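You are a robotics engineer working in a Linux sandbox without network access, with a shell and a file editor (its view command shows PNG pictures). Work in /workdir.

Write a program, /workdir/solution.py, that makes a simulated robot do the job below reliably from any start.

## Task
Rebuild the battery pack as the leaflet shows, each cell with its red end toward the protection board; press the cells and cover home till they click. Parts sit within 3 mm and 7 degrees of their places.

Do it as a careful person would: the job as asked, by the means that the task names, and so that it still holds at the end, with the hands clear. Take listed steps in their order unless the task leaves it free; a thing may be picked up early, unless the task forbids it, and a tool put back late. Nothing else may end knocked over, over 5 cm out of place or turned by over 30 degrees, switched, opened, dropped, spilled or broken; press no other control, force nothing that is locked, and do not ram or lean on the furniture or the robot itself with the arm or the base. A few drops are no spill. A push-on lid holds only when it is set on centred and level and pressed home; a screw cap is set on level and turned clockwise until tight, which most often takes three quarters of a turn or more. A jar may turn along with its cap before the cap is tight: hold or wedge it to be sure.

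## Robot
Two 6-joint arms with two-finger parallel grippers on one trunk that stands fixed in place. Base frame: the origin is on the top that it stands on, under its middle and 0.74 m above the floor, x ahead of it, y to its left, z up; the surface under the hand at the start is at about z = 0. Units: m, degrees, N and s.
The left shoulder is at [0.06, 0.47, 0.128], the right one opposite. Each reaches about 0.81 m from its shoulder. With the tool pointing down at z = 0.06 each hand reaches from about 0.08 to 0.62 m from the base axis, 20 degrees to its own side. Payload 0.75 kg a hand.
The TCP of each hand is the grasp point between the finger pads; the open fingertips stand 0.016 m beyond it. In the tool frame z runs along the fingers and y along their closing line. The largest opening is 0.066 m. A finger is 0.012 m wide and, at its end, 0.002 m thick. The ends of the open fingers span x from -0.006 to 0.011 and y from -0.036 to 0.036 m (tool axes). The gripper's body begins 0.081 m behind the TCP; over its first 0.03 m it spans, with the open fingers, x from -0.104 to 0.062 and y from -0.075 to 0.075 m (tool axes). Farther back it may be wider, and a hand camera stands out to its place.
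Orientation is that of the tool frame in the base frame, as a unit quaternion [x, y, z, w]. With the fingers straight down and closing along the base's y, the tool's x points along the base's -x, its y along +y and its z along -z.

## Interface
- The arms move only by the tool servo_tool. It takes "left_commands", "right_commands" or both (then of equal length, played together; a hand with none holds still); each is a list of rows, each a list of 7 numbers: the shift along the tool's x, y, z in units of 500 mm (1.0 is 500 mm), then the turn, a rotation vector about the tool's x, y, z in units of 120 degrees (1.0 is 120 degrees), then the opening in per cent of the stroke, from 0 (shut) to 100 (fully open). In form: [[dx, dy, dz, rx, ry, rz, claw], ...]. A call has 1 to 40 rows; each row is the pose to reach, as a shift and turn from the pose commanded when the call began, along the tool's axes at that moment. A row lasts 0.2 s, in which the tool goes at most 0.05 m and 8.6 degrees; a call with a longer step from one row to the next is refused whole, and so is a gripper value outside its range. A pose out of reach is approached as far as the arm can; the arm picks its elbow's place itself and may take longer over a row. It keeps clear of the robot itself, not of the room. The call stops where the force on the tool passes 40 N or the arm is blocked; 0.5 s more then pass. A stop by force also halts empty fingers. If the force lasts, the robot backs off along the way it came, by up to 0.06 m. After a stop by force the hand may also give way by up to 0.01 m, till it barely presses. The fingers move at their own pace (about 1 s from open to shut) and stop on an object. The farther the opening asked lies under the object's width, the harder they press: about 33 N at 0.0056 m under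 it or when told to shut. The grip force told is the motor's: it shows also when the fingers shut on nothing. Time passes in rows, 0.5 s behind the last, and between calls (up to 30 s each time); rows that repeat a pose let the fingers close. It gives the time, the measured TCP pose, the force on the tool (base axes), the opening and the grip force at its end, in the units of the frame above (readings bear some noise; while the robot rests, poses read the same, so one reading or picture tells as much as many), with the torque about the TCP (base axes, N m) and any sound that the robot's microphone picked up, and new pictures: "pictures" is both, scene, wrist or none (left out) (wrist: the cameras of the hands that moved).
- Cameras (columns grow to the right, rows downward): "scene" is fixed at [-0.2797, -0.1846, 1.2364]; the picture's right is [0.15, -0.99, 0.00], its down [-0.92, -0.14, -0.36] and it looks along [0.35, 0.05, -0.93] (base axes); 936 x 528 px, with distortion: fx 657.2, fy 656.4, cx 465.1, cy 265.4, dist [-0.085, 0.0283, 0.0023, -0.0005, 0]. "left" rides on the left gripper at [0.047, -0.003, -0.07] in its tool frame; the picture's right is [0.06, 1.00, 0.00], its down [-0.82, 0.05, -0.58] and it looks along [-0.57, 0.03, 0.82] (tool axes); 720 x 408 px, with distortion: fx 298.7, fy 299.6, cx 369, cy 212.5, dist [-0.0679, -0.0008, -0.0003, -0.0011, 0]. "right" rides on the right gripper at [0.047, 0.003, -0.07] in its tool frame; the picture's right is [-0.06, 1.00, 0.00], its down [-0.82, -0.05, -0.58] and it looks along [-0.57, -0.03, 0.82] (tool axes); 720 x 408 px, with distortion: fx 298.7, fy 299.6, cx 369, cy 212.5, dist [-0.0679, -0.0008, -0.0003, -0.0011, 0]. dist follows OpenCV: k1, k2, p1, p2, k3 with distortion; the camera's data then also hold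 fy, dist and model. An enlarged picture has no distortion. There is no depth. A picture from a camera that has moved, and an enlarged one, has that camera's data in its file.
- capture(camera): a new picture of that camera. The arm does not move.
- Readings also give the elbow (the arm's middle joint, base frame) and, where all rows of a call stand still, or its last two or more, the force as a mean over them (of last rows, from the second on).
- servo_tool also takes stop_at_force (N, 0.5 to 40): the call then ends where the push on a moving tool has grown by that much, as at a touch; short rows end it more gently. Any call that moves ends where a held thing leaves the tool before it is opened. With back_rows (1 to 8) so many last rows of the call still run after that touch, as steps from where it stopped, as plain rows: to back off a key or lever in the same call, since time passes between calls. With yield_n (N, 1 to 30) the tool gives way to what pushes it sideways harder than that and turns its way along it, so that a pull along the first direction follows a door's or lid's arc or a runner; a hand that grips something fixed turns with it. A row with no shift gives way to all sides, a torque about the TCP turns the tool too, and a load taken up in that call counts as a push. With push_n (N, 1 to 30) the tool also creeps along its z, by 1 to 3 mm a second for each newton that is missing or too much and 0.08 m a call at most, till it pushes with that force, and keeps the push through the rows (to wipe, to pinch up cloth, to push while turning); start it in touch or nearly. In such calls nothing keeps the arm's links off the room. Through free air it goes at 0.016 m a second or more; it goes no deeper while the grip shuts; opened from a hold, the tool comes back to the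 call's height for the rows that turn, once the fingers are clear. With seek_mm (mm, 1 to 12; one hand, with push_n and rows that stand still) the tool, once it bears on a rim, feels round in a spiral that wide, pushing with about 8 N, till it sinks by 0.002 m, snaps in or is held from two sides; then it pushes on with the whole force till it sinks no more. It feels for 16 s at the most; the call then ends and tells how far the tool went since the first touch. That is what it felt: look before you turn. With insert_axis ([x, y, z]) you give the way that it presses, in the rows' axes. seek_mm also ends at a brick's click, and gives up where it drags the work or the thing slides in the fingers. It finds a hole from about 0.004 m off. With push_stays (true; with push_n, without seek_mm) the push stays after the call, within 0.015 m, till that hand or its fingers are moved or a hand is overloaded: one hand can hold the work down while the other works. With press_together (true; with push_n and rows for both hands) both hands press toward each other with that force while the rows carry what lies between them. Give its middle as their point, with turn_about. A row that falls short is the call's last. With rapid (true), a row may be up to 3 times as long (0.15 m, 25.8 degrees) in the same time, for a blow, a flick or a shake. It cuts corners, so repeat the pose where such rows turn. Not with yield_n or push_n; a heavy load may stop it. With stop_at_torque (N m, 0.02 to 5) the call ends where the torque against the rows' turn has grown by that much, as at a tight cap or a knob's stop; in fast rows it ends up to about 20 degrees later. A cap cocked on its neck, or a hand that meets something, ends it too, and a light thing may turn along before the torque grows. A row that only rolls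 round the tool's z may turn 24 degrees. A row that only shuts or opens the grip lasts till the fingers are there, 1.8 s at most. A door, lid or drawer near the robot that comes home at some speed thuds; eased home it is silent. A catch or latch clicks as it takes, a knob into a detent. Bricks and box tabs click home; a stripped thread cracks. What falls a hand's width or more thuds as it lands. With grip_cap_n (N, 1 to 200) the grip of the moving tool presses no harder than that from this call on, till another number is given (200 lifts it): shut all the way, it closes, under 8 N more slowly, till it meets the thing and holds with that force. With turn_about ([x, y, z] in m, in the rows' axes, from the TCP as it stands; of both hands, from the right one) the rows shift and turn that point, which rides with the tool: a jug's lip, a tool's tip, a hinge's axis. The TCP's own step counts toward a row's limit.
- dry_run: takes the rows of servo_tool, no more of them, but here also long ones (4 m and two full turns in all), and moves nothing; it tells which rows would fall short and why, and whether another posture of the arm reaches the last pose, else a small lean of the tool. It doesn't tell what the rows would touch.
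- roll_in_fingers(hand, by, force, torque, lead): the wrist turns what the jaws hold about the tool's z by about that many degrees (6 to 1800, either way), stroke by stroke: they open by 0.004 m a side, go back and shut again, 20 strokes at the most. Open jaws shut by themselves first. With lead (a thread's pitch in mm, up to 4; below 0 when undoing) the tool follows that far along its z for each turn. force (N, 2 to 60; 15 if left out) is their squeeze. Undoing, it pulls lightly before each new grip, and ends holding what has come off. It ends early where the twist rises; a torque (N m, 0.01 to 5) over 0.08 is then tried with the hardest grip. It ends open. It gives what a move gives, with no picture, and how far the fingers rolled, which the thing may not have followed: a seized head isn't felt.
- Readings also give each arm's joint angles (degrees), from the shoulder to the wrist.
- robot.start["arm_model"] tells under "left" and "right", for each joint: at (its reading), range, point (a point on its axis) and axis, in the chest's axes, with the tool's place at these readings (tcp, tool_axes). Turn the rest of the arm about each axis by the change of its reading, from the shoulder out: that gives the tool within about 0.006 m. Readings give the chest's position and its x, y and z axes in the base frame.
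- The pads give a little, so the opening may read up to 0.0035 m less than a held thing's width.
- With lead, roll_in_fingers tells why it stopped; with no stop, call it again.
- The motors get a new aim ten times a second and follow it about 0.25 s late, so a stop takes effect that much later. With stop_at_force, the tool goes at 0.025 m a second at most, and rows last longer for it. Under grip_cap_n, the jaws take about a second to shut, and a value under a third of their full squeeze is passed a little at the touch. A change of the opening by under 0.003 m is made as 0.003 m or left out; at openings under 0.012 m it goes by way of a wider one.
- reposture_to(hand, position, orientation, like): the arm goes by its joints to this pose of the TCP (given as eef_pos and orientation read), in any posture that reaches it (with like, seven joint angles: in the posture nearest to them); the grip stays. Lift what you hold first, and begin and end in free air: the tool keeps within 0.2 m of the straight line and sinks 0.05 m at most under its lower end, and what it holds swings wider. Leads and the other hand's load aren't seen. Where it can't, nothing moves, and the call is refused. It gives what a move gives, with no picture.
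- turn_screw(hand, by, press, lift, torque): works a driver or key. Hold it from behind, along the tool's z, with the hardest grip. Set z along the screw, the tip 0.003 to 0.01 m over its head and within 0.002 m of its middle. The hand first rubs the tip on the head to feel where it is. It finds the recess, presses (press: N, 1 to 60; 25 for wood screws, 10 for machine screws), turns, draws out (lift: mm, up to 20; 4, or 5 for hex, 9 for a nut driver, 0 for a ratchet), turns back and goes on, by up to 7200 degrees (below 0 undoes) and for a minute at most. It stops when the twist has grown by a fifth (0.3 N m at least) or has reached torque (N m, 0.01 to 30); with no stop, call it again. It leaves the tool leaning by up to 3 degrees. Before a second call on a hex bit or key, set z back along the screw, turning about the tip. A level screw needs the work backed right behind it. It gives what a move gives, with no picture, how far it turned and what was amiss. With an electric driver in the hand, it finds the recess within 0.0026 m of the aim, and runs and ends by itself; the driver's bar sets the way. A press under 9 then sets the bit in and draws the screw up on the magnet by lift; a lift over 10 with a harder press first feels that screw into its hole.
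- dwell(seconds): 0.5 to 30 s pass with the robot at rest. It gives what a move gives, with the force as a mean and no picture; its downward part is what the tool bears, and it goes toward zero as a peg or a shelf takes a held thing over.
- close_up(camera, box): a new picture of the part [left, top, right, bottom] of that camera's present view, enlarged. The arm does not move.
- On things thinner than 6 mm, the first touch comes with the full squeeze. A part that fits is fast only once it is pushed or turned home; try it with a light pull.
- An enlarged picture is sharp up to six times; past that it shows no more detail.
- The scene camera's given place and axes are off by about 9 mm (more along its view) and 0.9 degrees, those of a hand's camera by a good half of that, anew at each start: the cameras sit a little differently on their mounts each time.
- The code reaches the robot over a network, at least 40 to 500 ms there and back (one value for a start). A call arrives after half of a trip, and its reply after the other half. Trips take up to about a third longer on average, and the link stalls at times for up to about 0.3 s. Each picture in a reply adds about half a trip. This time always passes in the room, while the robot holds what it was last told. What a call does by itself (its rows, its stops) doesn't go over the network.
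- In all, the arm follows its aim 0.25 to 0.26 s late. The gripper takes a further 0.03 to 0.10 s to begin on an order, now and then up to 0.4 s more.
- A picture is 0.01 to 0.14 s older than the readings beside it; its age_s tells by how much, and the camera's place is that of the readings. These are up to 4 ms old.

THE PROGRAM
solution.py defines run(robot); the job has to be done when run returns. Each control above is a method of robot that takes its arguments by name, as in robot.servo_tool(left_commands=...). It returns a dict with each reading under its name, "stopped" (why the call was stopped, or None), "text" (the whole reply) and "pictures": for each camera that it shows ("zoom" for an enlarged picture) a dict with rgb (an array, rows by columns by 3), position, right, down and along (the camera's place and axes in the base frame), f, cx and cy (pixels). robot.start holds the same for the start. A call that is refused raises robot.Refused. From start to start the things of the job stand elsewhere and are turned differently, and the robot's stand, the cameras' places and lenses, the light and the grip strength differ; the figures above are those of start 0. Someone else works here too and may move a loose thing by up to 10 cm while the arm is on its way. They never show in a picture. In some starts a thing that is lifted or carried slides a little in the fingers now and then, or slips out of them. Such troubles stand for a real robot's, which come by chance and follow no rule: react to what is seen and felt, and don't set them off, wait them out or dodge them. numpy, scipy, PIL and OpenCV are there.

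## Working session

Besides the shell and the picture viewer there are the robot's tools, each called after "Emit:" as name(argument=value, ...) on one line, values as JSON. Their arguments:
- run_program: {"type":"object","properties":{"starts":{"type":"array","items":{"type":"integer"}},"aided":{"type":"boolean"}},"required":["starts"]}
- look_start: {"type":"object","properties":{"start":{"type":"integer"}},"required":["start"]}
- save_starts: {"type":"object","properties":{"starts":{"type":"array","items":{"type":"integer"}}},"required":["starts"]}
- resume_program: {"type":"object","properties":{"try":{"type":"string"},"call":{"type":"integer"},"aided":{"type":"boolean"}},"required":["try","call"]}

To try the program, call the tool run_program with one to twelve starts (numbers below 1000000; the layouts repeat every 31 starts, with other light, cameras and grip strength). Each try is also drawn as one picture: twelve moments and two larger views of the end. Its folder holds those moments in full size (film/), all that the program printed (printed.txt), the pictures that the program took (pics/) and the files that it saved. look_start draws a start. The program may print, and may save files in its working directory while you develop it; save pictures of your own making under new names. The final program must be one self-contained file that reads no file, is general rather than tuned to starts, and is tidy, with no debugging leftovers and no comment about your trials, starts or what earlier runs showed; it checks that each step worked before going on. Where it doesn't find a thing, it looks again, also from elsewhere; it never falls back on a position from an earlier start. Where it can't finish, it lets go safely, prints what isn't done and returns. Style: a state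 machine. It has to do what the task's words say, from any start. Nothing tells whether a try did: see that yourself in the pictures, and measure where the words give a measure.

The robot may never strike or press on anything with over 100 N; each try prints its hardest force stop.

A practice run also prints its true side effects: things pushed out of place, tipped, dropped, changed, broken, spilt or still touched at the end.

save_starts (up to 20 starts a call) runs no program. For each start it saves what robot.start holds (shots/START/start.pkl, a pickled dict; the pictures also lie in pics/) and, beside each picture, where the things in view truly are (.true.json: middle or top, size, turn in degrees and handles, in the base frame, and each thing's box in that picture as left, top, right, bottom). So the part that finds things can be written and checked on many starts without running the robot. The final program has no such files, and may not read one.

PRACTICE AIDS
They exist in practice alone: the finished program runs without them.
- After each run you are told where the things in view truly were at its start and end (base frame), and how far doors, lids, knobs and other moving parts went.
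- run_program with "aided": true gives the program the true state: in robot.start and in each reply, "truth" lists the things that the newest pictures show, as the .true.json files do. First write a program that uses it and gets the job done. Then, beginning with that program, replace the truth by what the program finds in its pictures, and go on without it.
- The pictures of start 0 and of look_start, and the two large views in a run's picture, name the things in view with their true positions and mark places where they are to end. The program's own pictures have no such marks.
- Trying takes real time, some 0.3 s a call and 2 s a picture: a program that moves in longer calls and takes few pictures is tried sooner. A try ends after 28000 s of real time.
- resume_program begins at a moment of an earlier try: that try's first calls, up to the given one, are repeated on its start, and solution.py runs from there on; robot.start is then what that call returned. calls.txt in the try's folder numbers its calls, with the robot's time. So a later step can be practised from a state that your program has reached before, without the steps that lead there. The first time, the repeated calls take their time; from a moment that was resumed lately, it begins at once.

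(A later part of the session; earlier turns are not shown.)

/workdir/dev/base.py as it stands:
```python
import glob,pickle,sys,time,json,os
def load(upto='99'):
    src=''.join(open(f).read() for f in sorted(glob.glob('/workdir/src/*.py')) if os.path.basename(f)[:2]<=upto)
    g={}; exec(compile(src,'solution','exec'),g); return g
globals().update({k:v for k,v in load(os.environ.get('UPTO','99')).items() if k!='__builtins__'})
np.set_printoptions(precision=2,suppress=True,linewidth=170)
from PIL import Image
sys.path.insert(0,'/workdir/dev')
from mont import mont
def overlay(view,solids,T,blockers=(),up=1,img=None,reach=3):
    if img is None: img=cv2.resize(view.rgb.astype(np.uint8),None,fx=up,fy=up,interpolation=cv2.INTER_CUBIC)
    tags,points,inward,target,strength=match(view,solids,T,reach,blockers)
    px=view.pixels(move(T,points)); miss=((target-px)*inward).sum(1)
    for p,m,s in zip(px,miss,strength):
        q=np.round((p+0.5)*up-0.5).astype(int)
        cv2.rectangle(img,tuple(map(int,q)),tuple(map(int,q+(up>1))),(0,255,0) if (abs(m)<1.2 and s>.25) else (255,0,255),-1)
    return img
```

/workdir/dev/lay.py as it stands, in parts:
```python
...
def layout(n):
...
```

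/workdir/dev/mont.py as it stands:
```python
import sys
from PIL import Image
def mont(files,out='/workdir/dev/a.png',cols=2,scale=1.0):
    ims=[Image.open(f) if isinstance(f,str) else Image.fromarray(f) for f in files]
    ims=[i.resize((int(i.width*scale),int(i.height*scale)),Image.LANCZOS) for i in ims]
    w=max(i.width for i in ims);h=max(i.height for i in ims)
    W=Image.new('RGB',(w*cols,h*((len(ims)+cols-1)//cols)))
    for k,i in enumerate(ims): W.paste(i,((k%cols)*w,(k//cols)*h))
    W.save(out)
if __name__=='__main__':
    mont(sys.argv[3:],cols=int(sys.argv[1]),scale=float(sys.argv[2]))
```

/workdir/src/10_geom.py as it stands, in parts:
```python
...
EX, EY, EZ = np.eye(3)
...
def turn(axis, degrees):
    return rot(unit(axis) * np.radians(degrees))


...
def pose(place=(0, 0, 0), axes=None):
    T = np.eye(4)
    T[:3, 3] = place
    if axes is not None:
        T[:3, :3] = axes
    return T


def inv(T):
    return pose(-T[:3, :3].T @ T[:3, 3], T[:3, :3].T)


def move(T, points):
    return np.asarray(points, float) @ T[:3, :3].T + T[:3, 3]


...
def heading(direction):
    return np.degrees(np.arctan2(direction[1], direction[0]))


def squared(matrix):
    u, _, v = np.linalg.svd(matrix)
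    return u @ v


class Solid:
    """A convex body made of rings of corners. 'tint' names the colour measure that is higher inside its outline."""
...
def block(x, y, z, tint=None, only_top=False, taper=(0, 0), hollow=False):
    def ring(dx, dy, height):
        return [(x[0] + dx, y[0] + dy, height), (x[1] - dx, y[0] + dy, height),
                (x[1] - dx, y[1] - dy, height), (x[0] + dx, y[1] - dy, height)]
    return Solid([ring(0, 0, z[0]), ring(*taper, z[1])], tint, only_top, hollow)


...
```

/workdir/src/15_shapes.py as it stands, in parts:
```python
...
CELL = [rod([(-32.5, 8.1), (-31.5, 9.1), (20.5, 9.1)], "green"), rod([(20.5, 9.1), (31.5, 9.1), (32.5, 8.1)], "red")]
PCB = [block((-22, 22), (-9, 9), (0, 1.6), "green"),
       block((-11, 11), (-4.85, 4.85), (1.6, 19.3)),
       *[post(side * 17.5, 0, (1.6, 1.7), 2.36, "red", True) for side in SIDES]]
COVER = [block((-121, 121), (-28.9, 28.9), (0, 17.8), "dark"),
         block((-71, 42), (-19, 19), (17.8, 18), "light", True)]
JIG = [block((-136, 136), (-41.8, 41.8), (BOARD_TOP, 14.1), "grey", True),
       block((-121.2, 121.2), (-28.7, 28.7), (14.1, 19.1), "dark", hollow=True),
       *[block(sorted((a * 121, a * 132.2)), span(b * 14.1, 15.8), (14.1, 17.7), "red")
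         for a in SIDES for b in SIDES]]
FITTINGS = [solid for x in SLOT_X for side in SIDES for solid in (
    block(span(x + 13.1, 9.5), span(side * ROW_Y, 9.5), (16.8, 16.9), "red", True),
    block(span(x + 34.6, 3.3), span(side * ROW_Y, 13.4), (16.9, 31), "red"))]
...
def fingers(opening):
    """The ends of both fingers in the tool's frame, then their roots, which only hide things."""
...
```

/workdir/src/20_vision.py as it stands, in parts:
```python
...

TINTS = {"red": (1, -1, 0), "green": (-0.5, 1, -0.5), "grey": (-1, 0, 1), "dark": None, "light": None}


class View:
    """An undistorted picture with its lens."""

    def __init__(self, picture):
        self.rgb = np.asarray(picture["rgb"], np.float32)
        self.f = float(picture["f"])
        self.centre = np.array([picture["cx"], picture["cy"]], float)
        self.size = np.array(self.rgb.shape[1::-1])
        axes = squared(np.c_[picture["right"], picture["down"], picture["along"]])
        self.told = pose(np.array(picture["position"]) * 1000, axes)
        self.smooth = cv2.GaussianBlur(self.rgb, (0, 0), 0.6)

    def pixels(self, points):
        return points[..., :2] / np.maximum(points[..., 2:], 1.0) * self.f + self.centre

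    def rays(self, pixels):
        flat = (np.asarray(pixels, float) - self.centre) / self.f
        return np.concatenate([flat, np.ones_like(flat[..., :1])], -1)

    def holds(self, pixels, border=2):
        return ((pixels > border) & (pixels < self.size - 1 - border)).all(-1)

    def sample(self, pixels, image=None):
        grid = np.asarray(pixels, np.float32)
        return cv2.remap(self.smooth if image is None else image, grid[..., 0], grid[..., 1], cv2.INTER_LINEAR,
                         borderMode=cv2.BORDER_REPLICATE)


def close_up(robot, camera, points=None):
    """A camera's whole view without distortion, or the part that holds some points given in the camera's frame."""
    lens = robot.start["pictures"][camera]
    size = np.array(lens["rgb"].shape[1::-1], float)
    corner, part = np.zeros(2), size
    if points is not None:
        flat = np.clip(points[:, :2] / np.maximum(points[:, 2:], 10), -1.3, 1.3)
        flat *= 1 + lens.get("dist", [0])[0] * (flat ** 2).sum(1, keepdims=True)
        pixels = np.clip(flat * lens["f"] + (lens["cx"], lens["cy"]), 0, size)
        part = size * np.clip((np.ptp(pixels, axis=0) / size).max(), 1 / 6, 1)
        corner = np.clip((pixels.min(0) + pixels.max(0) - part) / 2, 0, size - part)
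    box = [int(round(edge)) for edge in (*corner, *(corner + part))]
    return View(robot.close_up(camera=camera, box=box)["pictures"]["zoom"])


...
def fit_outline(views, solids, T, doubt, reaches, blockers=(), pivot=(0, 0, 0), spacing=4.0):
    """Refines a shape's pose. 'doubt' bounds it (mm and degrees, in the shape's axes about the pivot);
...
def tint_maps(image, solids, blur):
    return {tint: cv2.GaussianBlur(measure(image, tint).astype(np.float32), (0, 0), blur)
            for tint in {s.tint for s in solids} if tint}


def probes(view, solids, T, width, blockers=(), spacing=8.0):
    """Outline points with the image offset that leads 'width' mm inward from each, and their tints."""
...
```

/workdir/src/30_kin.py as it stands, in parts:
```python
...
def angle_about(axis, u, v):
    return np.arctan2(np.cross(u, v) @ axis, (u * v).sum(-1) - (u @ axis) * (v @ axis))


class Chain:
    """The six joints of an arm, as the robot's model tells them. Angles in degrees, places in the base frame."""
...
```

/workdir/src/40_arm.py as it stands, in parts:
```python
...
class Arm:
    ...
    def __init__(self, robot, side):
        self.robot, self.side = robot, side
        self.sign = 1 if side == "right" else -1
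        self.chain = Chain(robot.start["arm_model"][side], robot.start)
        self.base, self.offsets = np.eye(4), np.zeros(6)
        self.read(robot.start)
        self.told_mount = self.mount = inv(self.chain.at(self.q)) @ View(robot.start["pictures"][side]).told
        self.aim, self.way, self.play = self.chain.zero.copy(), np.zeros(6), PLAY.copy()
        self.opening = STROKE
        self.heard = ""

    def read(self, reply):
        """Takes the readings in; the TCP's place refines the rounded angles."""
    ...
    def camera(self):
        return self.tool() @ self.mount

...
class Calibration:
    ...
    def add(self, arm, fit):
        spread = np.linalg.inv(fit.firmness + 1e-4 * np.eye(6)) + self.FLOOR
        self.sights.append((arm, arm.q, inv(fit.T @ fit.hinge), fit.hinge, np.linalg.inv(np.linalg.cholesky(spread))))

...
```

View /workdir/dev/a.png

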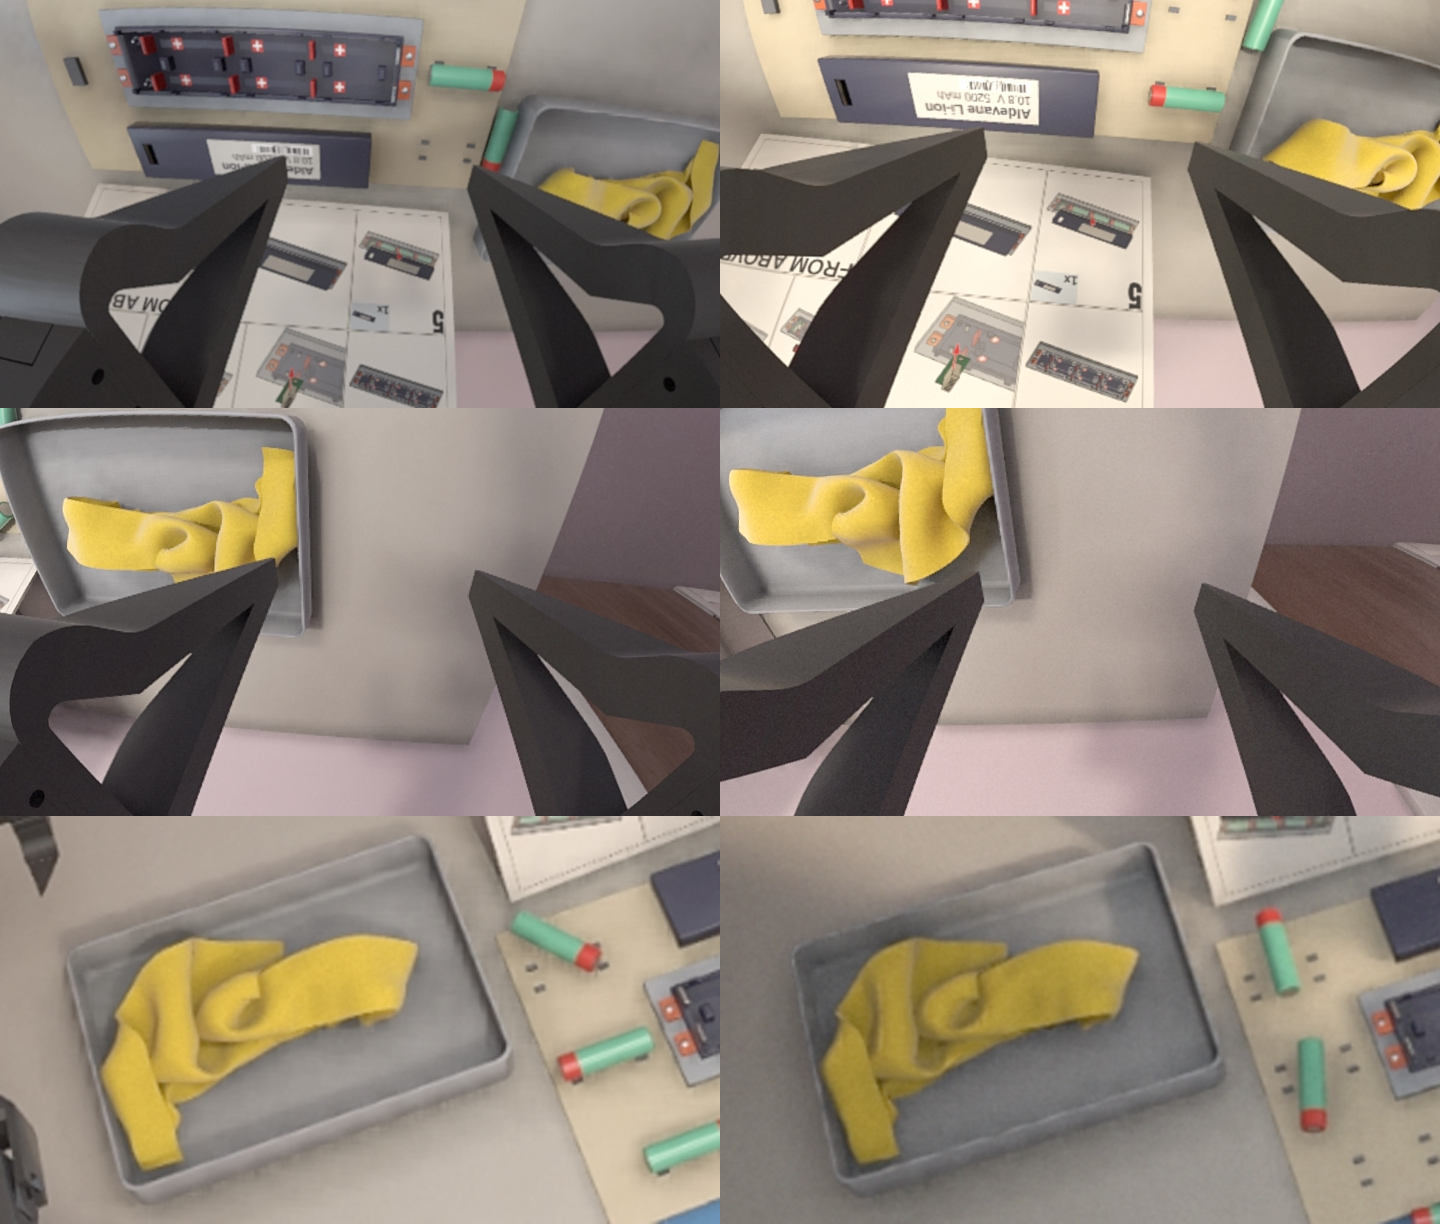

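```bash
cd /workdir; python - <<'EOF'
s=open('src/20_vision.py').read()
a=s.index('class View:'); b=s.index('    def pixels(')
s=s[:a]+'''class View:
    """An undistorted picture with its lens, and the pose that its camera is said to have."""

    def __init__(self, rgb, f, centre, told):
        self.rgb, self.f, self.centre, self.told = np.asarray(rgb, np.float32), f, np.array(centre, float), told
        self.size = np.array(self.rgb.shape[1::-1])
        self.smooth = cv2.GaussianBlur(self.rgb, (0, 0), 0.6)

    @classmethod
    def of(cls, picture):
        axes = squared(np.c_[picture["right"], picture["down"], picture["along"]])
        told = pose(np.array(picture["position"]) * 1000, axes)
        return cls(picture["rgb"], float(picture["f"]), (picture["cx"], picture["cy"]), told)

'''+s[b:]
s=s.replace('return View(robot.close_up(','return View.of(robot.close_up(')
a=s.index('    def rays('); b=s.index('    def holds(')
s=s[:a]+s[b:]
s=s.replace('''                         borderMode=cv2.BORDER_REPLICATE)
''','''                         borderMode=cv2.BORDER_REPLICATE)

    def levelled(self, camera, area, height, grain):
        """The picture that the camera would take looking straight down on an area, at 'grain' mm to the pixel."""
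        (left, right), (near, far) = area
        x, y = np.meshgrid(np.arange(left, right, grain), np.arange(far, near, -grain))
        seen = move(inv(camera), np.stack([x, y, np.full_like(x, height)], -1))
        blur = max(0.4 * grain * self.f / np.median(np.linalg.norm(seen, axis=-1)), 0.3)
        rgb = self.sample(self.pixels(seen), cv2.GaussianBlur(self.rgb, (0, 0), blur))
        eye = camera[:3, 3]
        centre = (eye[0] - left) / grain, (far - eye[1]) / grain
        return View(rgb, (eye[2] - height) / grain, centre, pose(eye, turn(EX, 180)))
''')
s+='''

def hunt(view, camera, solids, area, height, grain, headings, count):
    """The likeliest poses of a shape that lies at some height in an area of the frame in which the camera is given."""
    pad = int(max(np.linalg.norm(solid.corners, axis=1).max() for solid in solids) * 1.7 / grain) + 3
    (left, right), (near, far) = area
    flat = view.levelled(camera, np.add(area, (-pad * grain, pad * grain)), height, grain)
    maps = tint_maps(flat.rgb, solids, 0.7)
    columns, rows = flat.size - 2 * pad
    middle = left + columns // 2 * grain, far - rows // 2 * grain, height
    best, angles = np.zeros((rows, columns), np.float32), np.zeros((rows, columns))
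    for angle in headings:
        T = inv(flat.told) @ pose(middle, turn(EZ, angle))
        points, inward, tints = probes(flat, solids, T, 1.3 * grain, spacing=2.5)
        at = flat.pixels(move(T, points)) - (columns // 2, rows // 2)
        pairs = np.clip(np.round(np.c_[at + inward, at - inward]), 0, 2 * pad).astype(int)
        score = np.ones_like(best)
        for tint, level in maps.items():
            total = np.zeros_like(best)
            mine = pairs[tints == tint]
            mine = mine[::len(mine) // 40 + 1]
            for a, b, c, d in mine:
                total += np.clip(level[b:b + rows, a:a + columns] - level[d:d + rows, c:c + columns], *RISE[tint])
            score *= np.maximum(total, 0) / (max(len(mine), 1) * RISE[tint][1])
        angles[score > best], best = angle, np.maximum(score, best)
    peaks = np.argwhere((best == ndimage.maximum_filter(best, 7)) & (best > 0))
    peaks = peaks[np.argsort(-best[tuple(peaks.T)])[:count]]
    return [(best[row, column], pose((left + column * grain, far - row * grain, height), turn(EZ, angles[row, column])))
            for row, column in peaks]
'''
s=s.replace('''"dark": None, "light": None}
''','''"dark": None, "light": None}
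RISE = {"red": (-0.1, 0.2), "green": (-0.04, 0.08), "grey": (-0.03, 0.06), "dark": (-0.04, 0.08), "light": (-0.04, 0.08)}
''')
open('src/20_vision.py','w').write(s)
s=open('src/40_arm.py').read()
s=s.replace('@ View(robot.start','@ View.of(robot.start')
open('src/40_arm.py','w').write(s)
EOF
cd dev; cat >> base.py <<'EOF'
def undist(p):
    K=np.array([[p['f'],0,p['cx']],[0,p.get('fy',p['f']),p['cy']],[0,0,1]]); K2=K.copy(); K2[1,1]=p['f']
    q=dict(p); q['rgb']=cv2.undistort(np.ascontiguousarray(p['rgb']),K,np.array(p['dist']),None,K2); return View.of(q)
EOF
cat > t15.py <<'EOF'
from base import *
from lay import layout
SH=JIG+FITTINGS
BOARD=[block((-220,220),(-120,120),(0,5),'red',True)]
for n in map(int,sys.argv[1:]) if len(sys.argv)>1 else range(34):
    st=pickle.load(open(f'../shots/{n}/start.pkl','rb')); v=undist(st['pictures']['scene']); l=layout(n)
    t0=time.time()
    c=hunt(v,v.told,JIG,((100,420),(-200,200)),0,3.,np.arange(-102,-77,3),4)
    out=[]
    for s,T in c[:3]:
        f=fit_outline([v],SH,inv(v.told)@T,[10,10,8,.7,.7,4],[6,4,3,2],spacing=2)
        P=l['Bw']@v.told@f.T
        out.append('%.2f sup %.2f (%4.0f %4.0f %3.0f %4.1f)'%(s,f.support,*P[:3,3],heading(P[:3,0])))
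    print(n,'%.1fs'%(time.time()-t0),*out,sep=' | ')
EOF
python t15.py
```

```text
0 | 0.1s | 0.38 sup 0.81 (  -4   19   3 -0.5) | 0.13 sup 0.39 ( -38   21  -0 -0.6) | 0.09 sup 0.36 (  72   20   0 -0.6)
1 | 0.1s | 0.56 sup 0.90 ( -13   -6   0  0.2) | 0.17 sup 0.43 ( -49   -5  -2  0.1) | 0.12 sup 0.42 ( -72   -5  -2  0.1)
2 | 0.1s | 0.54 sup 0.88 (   4  -23  -2 -0.7) | 0.20 sup 0.48 ( -29  -24   4 -0.8) | 0.13 sup 0.45 ( -52  -24   4 -0.8)
3 | 0.1s | 0.30 sup 0.86 (   1   -7  -0  1.0) | 0.13 sup 0.41 ( -38   -9   1  1.2) | 0.09 sup 0.43 (  77   -8   3  1.0)
4 | 0.1s | 0.40 sup 0.78 (  -9   -2  -0  0.7) | 0.18 sup 0.36 ( -44   -2  -2  0.6) | 0.09 sup 0.37 ( -66   -2  -1  0.6)
5 | 0.1s | 0.43 sup 0.89 (  11  -11   6 -1.2) | 0.19 sup 0.50 ( -12   -9   3 -1.1) | 0.10 sup 0.34 (  93  -11   2 -1.0)
6 | 0.1s | 0.43 sup 0.83 (   0   -5  -8  0.3) | 0.19 sup 0.41 ( -36   -7  -4  0.4) | 0.14 sup 0.41 ( -51   -7  -4  0.4)
7 | 0.1s | 0.49 sup 0.85 ( -15   -0  14 -0.1) | 0.18 sup 0.42 ( -51    3   7 -0.3) | 0.14 sup 0.36 (  61    2   7 -0.3)
8 | 0.1s | 0.55 sup 0.86 ( -14    3  -3 -0.1) | 0.24 sup 0.45 ( -47    2  -2 -0.2) | 0.15 sup 0.42 (  62    2  -1 -0.1)
9 | 0.1s | 0.49 sup 0.87 (  10   11  -2  0.4) | 0.17 sup 0.45 ( -25   10  -0  0.4) | 0.15 sup 0.41 (  88   11  -2  0.4)
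10 | 0.1s | 0.40 sup 0.89 (  20    9  21 -0.1) | 0.19 sup 0.44 (  -7   12   9 -0.1) | 0.10 sup 0.32 ( -78   13   8 -0.1)
11 | 0.1s | 0.52 sup 0.84 (  -6   19   5 -0.1) | 0.18 sup 0.42 ( -39   20   1 -0.1) | 0.11 sup 0.39 ( -61   20   1 -0.1)
12 | 0.1s | 0.54 sup 0.91 (  17    6   5 -0.6) | 0.20 sup 0.45 ( -14    7   2 -0.7) | 0.11 sup 0.40 ( -42    8   0 -0.7)
13 | 0.1s | 0.35 sup 0.89 (  10   10  -9  0.9) | 0.17 sup 0.45 ( -24    8  -4  0.8) | 0.09 sup 0.36 (  92    9  -2  0.9)
14 | 0.1s | 0.47 sup 0.86 ( -10    0  -2 -0.6) | 0.19 sup 0.43 ( -45    1  -2 -0.7) | 0.11 sup 0.37 (  70   -1  -2 -0.7)
15 | 0.1s | 0.52 sup 0.89 (   5   -4   2 -0.6) | 0.21 sup 0.47 ( -32   -3   0 -0.7) | 0.14 sup 0.46 ( -51   -3   1 -0.7)
16 | 0.1s | 0.31 sup 0.78 ( -29    6  -1 -0.4) | 0.13 sup 0.47 ( -55    6  -0 -0.5) | 0.09 sup 0.35 (  54    5   1 -0.8)
17 | 0.1s | 0.60 sup 0.95 ( -25   -4   8 -0.1) | 0.17 sup 0.47 ( -61   -2   6 -0.3) | 0.12 sup 0.44 ( -84   -2   7 -0.3)
18 | 0.1s | 0.35 sup 0.89 (   1    0 -13  0.7) | 0.19 sup 0.45 ( -38   -3  -3  0.5) | 0.12 sup 0.40 (  78   -2  -3  0.8)
19 | 0.1s | 0.44 sup 0.89 (  16   -1  -5 -0.7) | 0.18 sup 0.43 ( -23   -4  -1 -0.4) | 0.12 sup 0.44 (  92   -5  -0 -0.6)
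20 | 0.1s | 0.35 sup 0.82 (  -5   -6   1  0.6) | 0.15 sup 0.39 ( -36   -5  -0  0.6) | 0.08 sup 0.38 ( -64   -7   1  0.5)
21 | 0.1s | 0.46 sup 0.89 (   1    6  -1  1.1) | 0.20 sup 0.46 ( -23    7  -4  1.8) | 0.10 sup 0.39 ( -55    6  -3  1.5)
22 | 0.1s | 0.35 sup 0.85 ( -12   17   1  1.6) | 0.19 sup 0.43 ( -43   15   3  1.4) | 0.12 sup 0.39 ( -68   15   2  1.3)
23 | 0.1s | 0.29 sup 0.85 (   9   35   4  1.1) | 0.22 sup 0.51 ( -15   35   3  1.2) | 0.11 sup 0.36 (  95   38   1  1.3)
24 | 0.1s | 0.60 sup 0.89 ( -11    2  -4 -0.1) | 0.24 sup 0.46 ( -42    3  -5 -0.2) | 0.15 sup 0.43 ( -67    3  -4 -0.3)
25 | 0.1s | 0.52 sup 0.86 (  -2    2  -7  0.2) | 0.24 sup 0.46 ( -36    2  -8  0.2) | 0.14 sup 0.42 ( -57    2  -7  0.2)
26 | 0.1s | 0.31 sup 0.74 (   6    2   3 -0.1) | 0.14 sup 0.30 ( -36    2   3 -0.0) | 0.13 sup 0.45 (  77    1   4 -0.1)
27 | 0.1s | 0.46 sup 0.90 (   6   13  12  0.3) | 0.19 sup 0.47 ( -22   15   6  0.3) | 0.10 sup 0.37 (  87   17   3  0.4)
28 | 0.1s | 0.49 sup 0.89 (  -7    4 -10 -0.1) | 0.23 sup 0.47 ( -41    2  -2 -0.2) | 0.14 sup 0.45 ( -61    2  -3 -0.3)
29 | 0.1s | 0.41 sup 0.88 (  11    2   6 -0.7) | 0.16 sup 0.43 ( -26    4   0 -0.7) | 0.09 sup 0.44 ( -45    4   2 -0.7)
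30 | 0.1s | 0.49 sup 0.92 (  -9  -10  -0 -0.5) | 0.22 sup 0.47 ( -42   -9  -4 -0.5) | 0.13 sup 0.39 (  70  -10  -5 -0.5)
31 | 0.1s | 0.39 sup 0.93 (   9    0  -8 -1.0) | 0.23 sup 0.50 ( -23   -0  -4 -1.2) | 0.13 sup 0.39 (  87   -3  -2 -1.0)
32 | 0.1s | 0.32 sup 0.87 (  -6  -17   9  0.6) | 0.18 sup 0.48 ( -27  -13   4  1.2) | 0.09 sup 0.40 ( -61  -14   5  0.9)
33 | 0.1s | 0.40 sup 0.89 (  -3   -6 -19  0.1) | 0.18 sup 0.45 ( -36   -8 -14  0.1) | 0.13 sup 0.40 ( -59   -8 -12  0.0)
```

```bash
cd /workdir; sed -i 's/"grey": (-1, 0, 1), "dark": None/"grey": (-1, 0, 1), "beige": (1, 0, -1), "dark": None/; s/"grey": (-0.03, 0.06), /"grey": (-0.03, 0.06), "beige": (-0.03, 0.06), /' src/20_vision.py; cd dev; cat > t15.py <<'EOF'
from base import *
from lay import layout
BOARD=[block((-220,220),(-120,120),(0,5),'beige',True)]
SH=JIG+FITTINGS+BOARD
PCB2=[PCB[0],block((-11,11),(-4.85,4.85),(1.6,19.3),'light')]
def ring(y,z): return [(-210,y,z),(210,y,z),(210,y+2,z),(-210,y+2,z)]
LEAF=[Solid([ring(0,0),ring(123.5,265)],'light')]
TRAY=[block((-135,135),(-95,95),(0,40),t,hollow=True) for t in ('dark','grey')]
def floor(p): return 5.0*(abs(p[0])<220 and abs(p[1])<120)
ims=[]
for n in map(int,sys.argv[1:]) if len(sys.argv)>1 else range(34):
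    st=pickle.load(open(f'../shots/{n}/start.pkl','rb')); v=undist(st['pictures']['scene']); l=layout(n)
    t0=time.time()
    s,T=hunt(v,v.told,JIG,((100,420),(-200,200)),0,3.,np.arange(-102,-77,3),1)[0]
    f=fit_outline([v],SH,inv(v.told)@T,[10,10,8,.7,.7,4],[6,4,3,2],spacing=2); C=inv(f.T)
    print(n,'shell %.2f'%f.support,(l['Bw']@v.told@f.T)[:3,3]); img=overlay(v,SH,f.T,up=2)
    tl=l['leaflet'] if l['leaflet'][2,3]<200 else np.eye(4)
    for name,solids,area,h,grain,heads,cnt,truths in (('cell',CELL,((-330,380),(-300,170)),9,2.,np.arange(0,360,10),9,l['cells']),('pcb',PCB2,((-330,380),(-300,170)),0,1.5,np.arange(0,180,10),9,[l['board']]),('cover',COVER,((-230,230),(-200,140)),3,4.,np.arange(0,360,4),2,[l['cover']]),
        ('leaf',LEAF,((-130,160),(110,260)),0,4.,np.arange(-10,10.1,2),2,[tl@pose((0,-96.5,-133))]),('tray',TRAY,((-480,-340),(0,210)),0,4.,np.arange(-10,10.1,2),2,[l['tray']@pose((0,0,-20))])):
        t0=time.time(); out=[]
        for s,T in hunt(v,C,solids,area,h,grain,heads,cnt):
            if name in('cell','pcb'):
                dz=floor(T[:3,3]); T=pose((C[:3,3]-T[:3,3])*dz/(C[2,3]-h))@T
            g=fit_outline([v],solids,inv(C)@T,[6,6,1,.5,.5,6],[4,3,2,1.5],spacing=1.5); P=C@g.T
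            d=[np.linalg.norm((P-Q)[:2,3]) for Q in truths]; k=int(np.argmin(d)); a=(heading(P[:3,0])-heading(truths[k][:3,0])+180)%360-180
            if name=='pcb': a=(a+90)%180-90
            sup=[g.found[g.owner==j].mean() if (g.owner==j).any() else 0 for j in range(len(solids))]
            out.append('%s%.2f:%s'%('*' if d[k]<12 and abs(a)<20 else ' ',s,'/'.join('%2.0f'%(99*x) for x in sup))+('(%.0f,%.0f°)'%(d[k],a) if d[k]<12 else ''))
            if d[k]<12 or name in('leaf','tray') and len(out)==1: overlay(v,solids,g.T,up=2,img=img)
        print('   ',name,'%.1fs'%(time.time()-t0),*out)
    ims.append(img)
mont(ims[:1],cols=1)
EOF
python t15.py 0 1 3 5 6 16 20 23 26
```

```text
0 shell 0.74 [-3.89 18.23  4.93]
    cell 0.2s *0.84:59/99(1,-1°) *0.76:92/99(1,-1°) *0.57:88/85(0,0°) *0.55:82/84(0,1°) *0.52:75/78(1,1°)  0.18:28/68  0.14:32/69  0.13: 6/91  0.11:12/45
    pcb 0.2s *0.26:90/40(1,-1°)  0.20:37/63  0.15:32/40  0.09:29/58  0.07:19/36  0.07:42/28  0.07:19/36  0.06:24/48  0.06: 5/70
    cover 0.1s *0.88:99/99(2,0°)  0.62:70/99
    leaf 0.0s  0.45:37 *0.38:45(4,0°)
    tray 0.0s  0.07:10/ 6 *0.06:26/ 3(2,1°)
1 shell 0.76 [-13.02  -5.71  -1.4 ]
    cell 0.2s *0.85:96/99(1,-1°) *0.83:94/99(1,1°) *0.78:86/78(1,0°) *0.74:91/99(1,0°) *0.71:58/79(1,0°) *0.66:91/99(1,-0°)  0.26:16/93  0.25:25/72  0.24:19/71
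    pcb 0.2s  0.30:67/16  0.29:59/10  0.11: 7/66  0.11:14/41  0.10:24/43  0.10:40/20  0.09:45/20  0.09:77/23  0.09:80/28
    cover 0.1s *0.71:86/86(2,-0°)  0.46:69/74
    leaf 0.0s  0.53:53  0.31:33
    tray 0.0s *0.09:28/ 9(3,0°)  0.03: 6/ 2
3 shell 0.73 [ 3.62 -9.68  3.6 ]
    cell 0.2s *0.72:66/95(1,-1°) *0.59:68/86(1,1°) *0.55:85/95(2,0°) *0.47:89/89(2,2°) *0.44:89/90(0,-1°) *0.34:64/73(0,1°)  0.18:16/68  0.17:35/70  0.17:29/20
    pcb 0.2s  0.22:90/31 *0.19:82/87(1,0°)  0.17:67/33  0.15:61/ 7  0.13:87/19  0.13:38/16  0.13:12/46  0.12:17/32  0.12:12/45
    cover 0.1s *0.93:99/99(2,0°)  0.57:68/75
    leaf 0.0s *0.44:44(4,0°)  0.34:19
    tray 0.0s *0.16:65/ 0(2,-0°)  0.03:28/ 0
5 shell 0.74 [ 11.06 -10.97   6.73]
    cell 0.2s *0.88:83/99(1,-0°) *0.86:85/91(0,1°) *0.84:93/78(1,0°) *0.76:81/87(1,-0°) *0.75:87/82(1,-1°) *0.60:62/72(0,-1°)  0.20:13/87  0.19:28/82  0.17:25/93
    pcb 0.2s *0.42:99/67(1,1°)  0.17:37/51  0.16:34/48  0.15:41/29  0.14:47/35  0.13:18/57  0.11:24/57  0.09:38/38  0.09:72/29
    cover 0.1s *0.99:99/99(2,0°)  0.68:70/99
    leaf 0.0s  0.59:55 *0.54:61(3,-1°)
    tray 0.0s *0.11:25/ 2(7,-0°)  0.10:52/ 3
6 shell 0.78 [ 0.38 -5.41 -7.32]
    cell 0.2s *0.68:83/87(1,-0°) *0.65:87/82(1,0°) *0.64:82/93(1,0°) *0.63:83/79(0,-0°) *0.60:70/83(1,2°) *0.51:86/85(0,1°)  0.19:19/40  0.19:19/99  0.18: 7/58
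    pcb 0.2s *0.33:96/72(2,-4°)  0.15:81/ 7  0.15:40/36  0.13:62/28  0.11:43/44  0.10:45/50  0.09:38/46  0.09:45/29  0.09:22/40
    cover 0.1s *0.97:99/99(2,-0°)  0.67:71/99
    leaf 0.0s  0.55:58  0.54:49
    tray 0.0s *0.15:65/14(3,-0°)  0.03:36/ 0
16 shell 0.69 [-30.87   4.6    2.15]
    cell 0.2s *0.61:60/82(2,1°) *0.51:91/99(1,1°) *0.51:87/99(1,-2°) *0.41:79/93(0,0°)  0.20:34/91  0.13:16/74  0.12:24/74  0.12:19/81  0.12:28/59
    pcb 0.2s  0.17:34/85 *0.16:95/40(1,-2°)  0.14:34/61  0.13:30/50  0.09:34/38  0.09:26/47  0.08:23/38  0.08:21/33  0.08:15/50
    cover 0.1s *0.58:70/99(2,0°)  0.43:53/99
    leaf 0.0s  0.59:63  0.35:36
    tray 0.0s *0.11:38/ 2(5,-1°)  0.03:18/ 3
20 shell 0.63 [-6.8  -7.92  3.16]
    cell 0.2s *0.60:79/99(2,-0°) *0.56:69/84(1,1°) *0.54:60/90(2,0°) *0.50:59/76(1,0°) *0.43:57/90(2,-0°) *0.39:84/72(2,-1°)  0.24:18/80  0.22:39/58  0.20:36/63
    pcb 0.2s  0.34:74/68  0.11:24/37  0.10:59/ 0 *0.10:82/34(2,2°)  0.10:36/20  0.10:57/20  0.09:49/ 0  0.08:11/52  0.08: 6/58
    cover 0.1s *0.99:81/36(5,2°)  0.68:60/99
    leaf 0.0s *0.59:31(12,0°)  0.51: 9
    tray 0.0s *0.05:17/ 9(3,-0°)  0.03:38/ 2
23 shell 0.73 [ 7.25 33.38  6.61]
    cell 0.2s *0.69:55/94(1,-1°) *0.69:85/37(2,1°) *0.57:70/85(2,-1°) *0.49:81/77(1,0°) *0.44:77/71(0,0°)  0.22:27/57  0.17:11/78  0.17:19/69  0.17:27/57
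    pcb 0.2s  0.27:38/67  0.13:81/14  0.12:35/57  0.11:78/25  0.11:11/48  0.10:26/29  0.10:32/18  0.10:56/ 7  0.10:14/57
    cover 0.1s *0.71:75/93(3,0°)  0.50:57/94
    leaf 0.0s  0.47:50  0.39:41
    tray 0.0s *0.09:24/ 8(10,-0°)  0.05:12/ 8
26 shell 0.67 [11.79 -1.91  7.83]
    cell 0.2s *0.67:73/99(2,-3°) *0.65:77/96(1,-0°) *0.54:56/84(1,1°) *0.50:59/96(1,-1°) *0.50:54/95(1,1°) *0.49:97/99(1,0°)  0.19:13/57  0.18:22/63  0.18:17/58
    pcb 0.2s *0.30:93/89(0,0°)  0.15:56/31  0.14: 5/32  0.13:34/40  0.13:31/32  0.12: 0/18  0.11: 0/20  0.10:40/15  0.10:31/11
    cover 0.1s *0.87:55/31(11,-2°)  0.60:39/29
    leaf 0.0s *0.54:35(5,1°)  0.33:14
    tray 0.0s *0.10:60/29(2,1°)  0.02:42/22
```

View /workdir/dev/a.png

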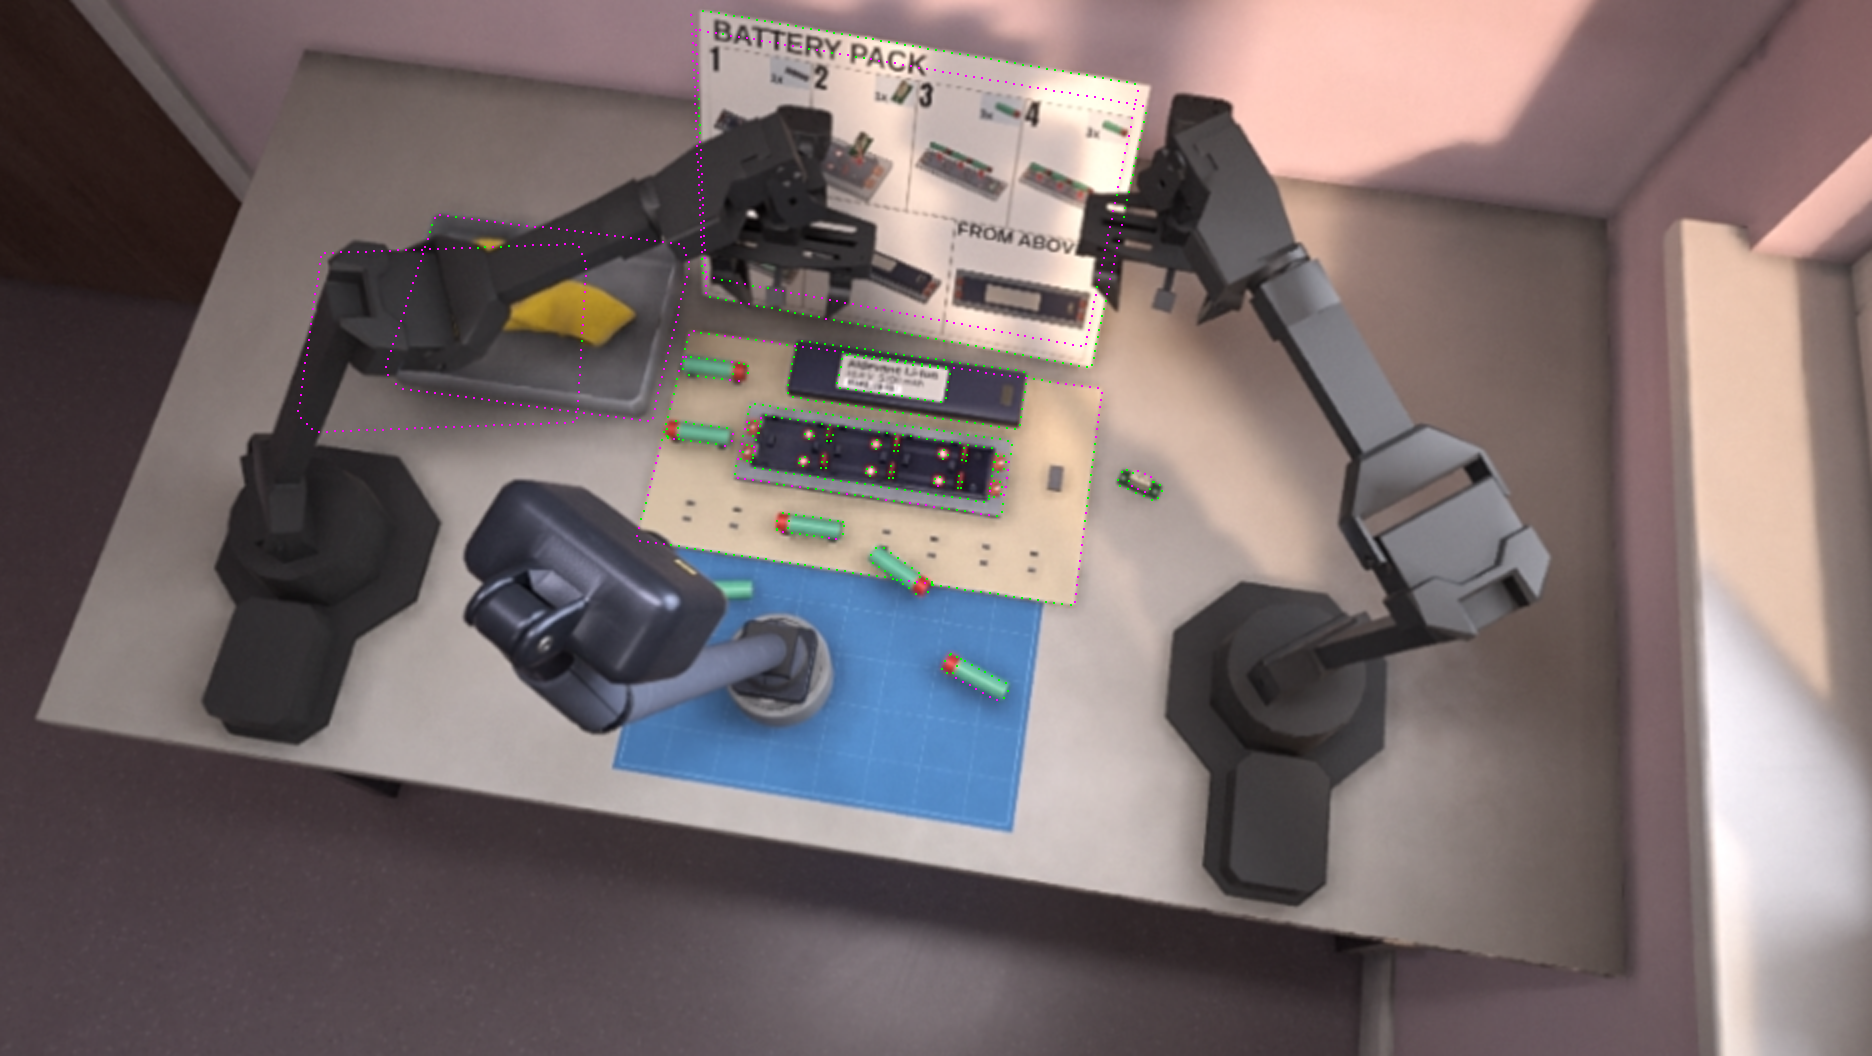

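```bash
cd /workdir/dev; cat > t16.py <<'EOF'
from base import *
st=pickle.load(open('../shots/0/start.pkl','rb'))
for s in ('right','left'):
    c=Chain(st['arm_model'][s],st); print(c.zero,c.limits.T,c.points,c.axes,sep='\n')
    a=c.axes; up,lo=c.points[2]-c.points[1],c.points[4]-c.points[2]; print('bent',np.degrees(angle_about(a[2],up,lo)),np.linalg.norm(up),np.linalg.norm(lo))
L=pickle.load(open('../runs/013_start2/log.pkl','rb')); D={e['name']:e for e in L}
ims=[]
for n in ('precover','cal4','cal0','coverend'):
    e=D[n]; v=View.of(e['pic']); C=e['tool']@e['mount']
    f=fit_outline([v],JIG+FITTINGS,inv(C),[3]*3+[1]*3,[3,2,1.5,1,1],[s.at(inv(e['mount'])) for s in fingers(e['w'])],(0,0,15),3)
    if n!='coverend': C=inv(f.T)
    im=v.levelled(C,((-230,230),(-130,100)),10,.5).rgb.astype(np.uint8).copy()
    for x in range(-200,201,50):
        for y in (-82,0,75): cv2.drawMarker(im,(int((x+230)*2),int((100-y)*2)),(255,0,255),0,8)
    ims.append(im)
mont(ims)
EOF
python t16.py
```

```text
[ 36.52 -10.52  92.2    0.03  99.41  36.36]
[[ -76.4 -104.     2.  -175.  -105.  -175. ]
 [  76.4   70.   178.   175.   126.   175. ]]
[[  60.  -470.1   79.8]
 [  60.  -470.1  127.8]
 [  63.1 -467.8  433.7]
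 [ 222.1 -350.1  462.6]
 [ 301.6 -291.2  477.1]
 [ 300.  -292.3  372.3]]
[[ 0.    0.    1.  ]
 [-0.6   0.8   0.  ]
 [-0.6   0.8   0.  ]
 [ 0.8   0.59  0.14]
 [-0.6   0.8   0.  ]
 [-0.02 -0.01 -1.  ]]
bent 80.95689398353552 305.92435339475674 299.9222732642575
[ 63.21  33.67  43.1    0.09 104.61  62.65]
[[ -76.4 -104.     2.  -175.  -105.  -175. ]
 [  76.4   70.   178.   175.   126.   175. ]]
[[ 60.  469.9  79.8]
 [ 60.  469.9 127.8]
 [157.3 277.2 344.5]
 [245.1 103.4 390.2]
 [289.   16.5 413.1]
 [287.7  18.7 308.4]]
[[ 0.    0.   -1.  ]
 [ 0.89  0.45  0.  ]
 [ 0.89  0.45  0.  ]
 [-0.44  0.87 -0.23]
 [ 0.89  0.45 -0.  ]
 [ 0.01 -0.02  1.  ]]
bent 31.892275605980814 305.87492541887116 300.02556557733544
```

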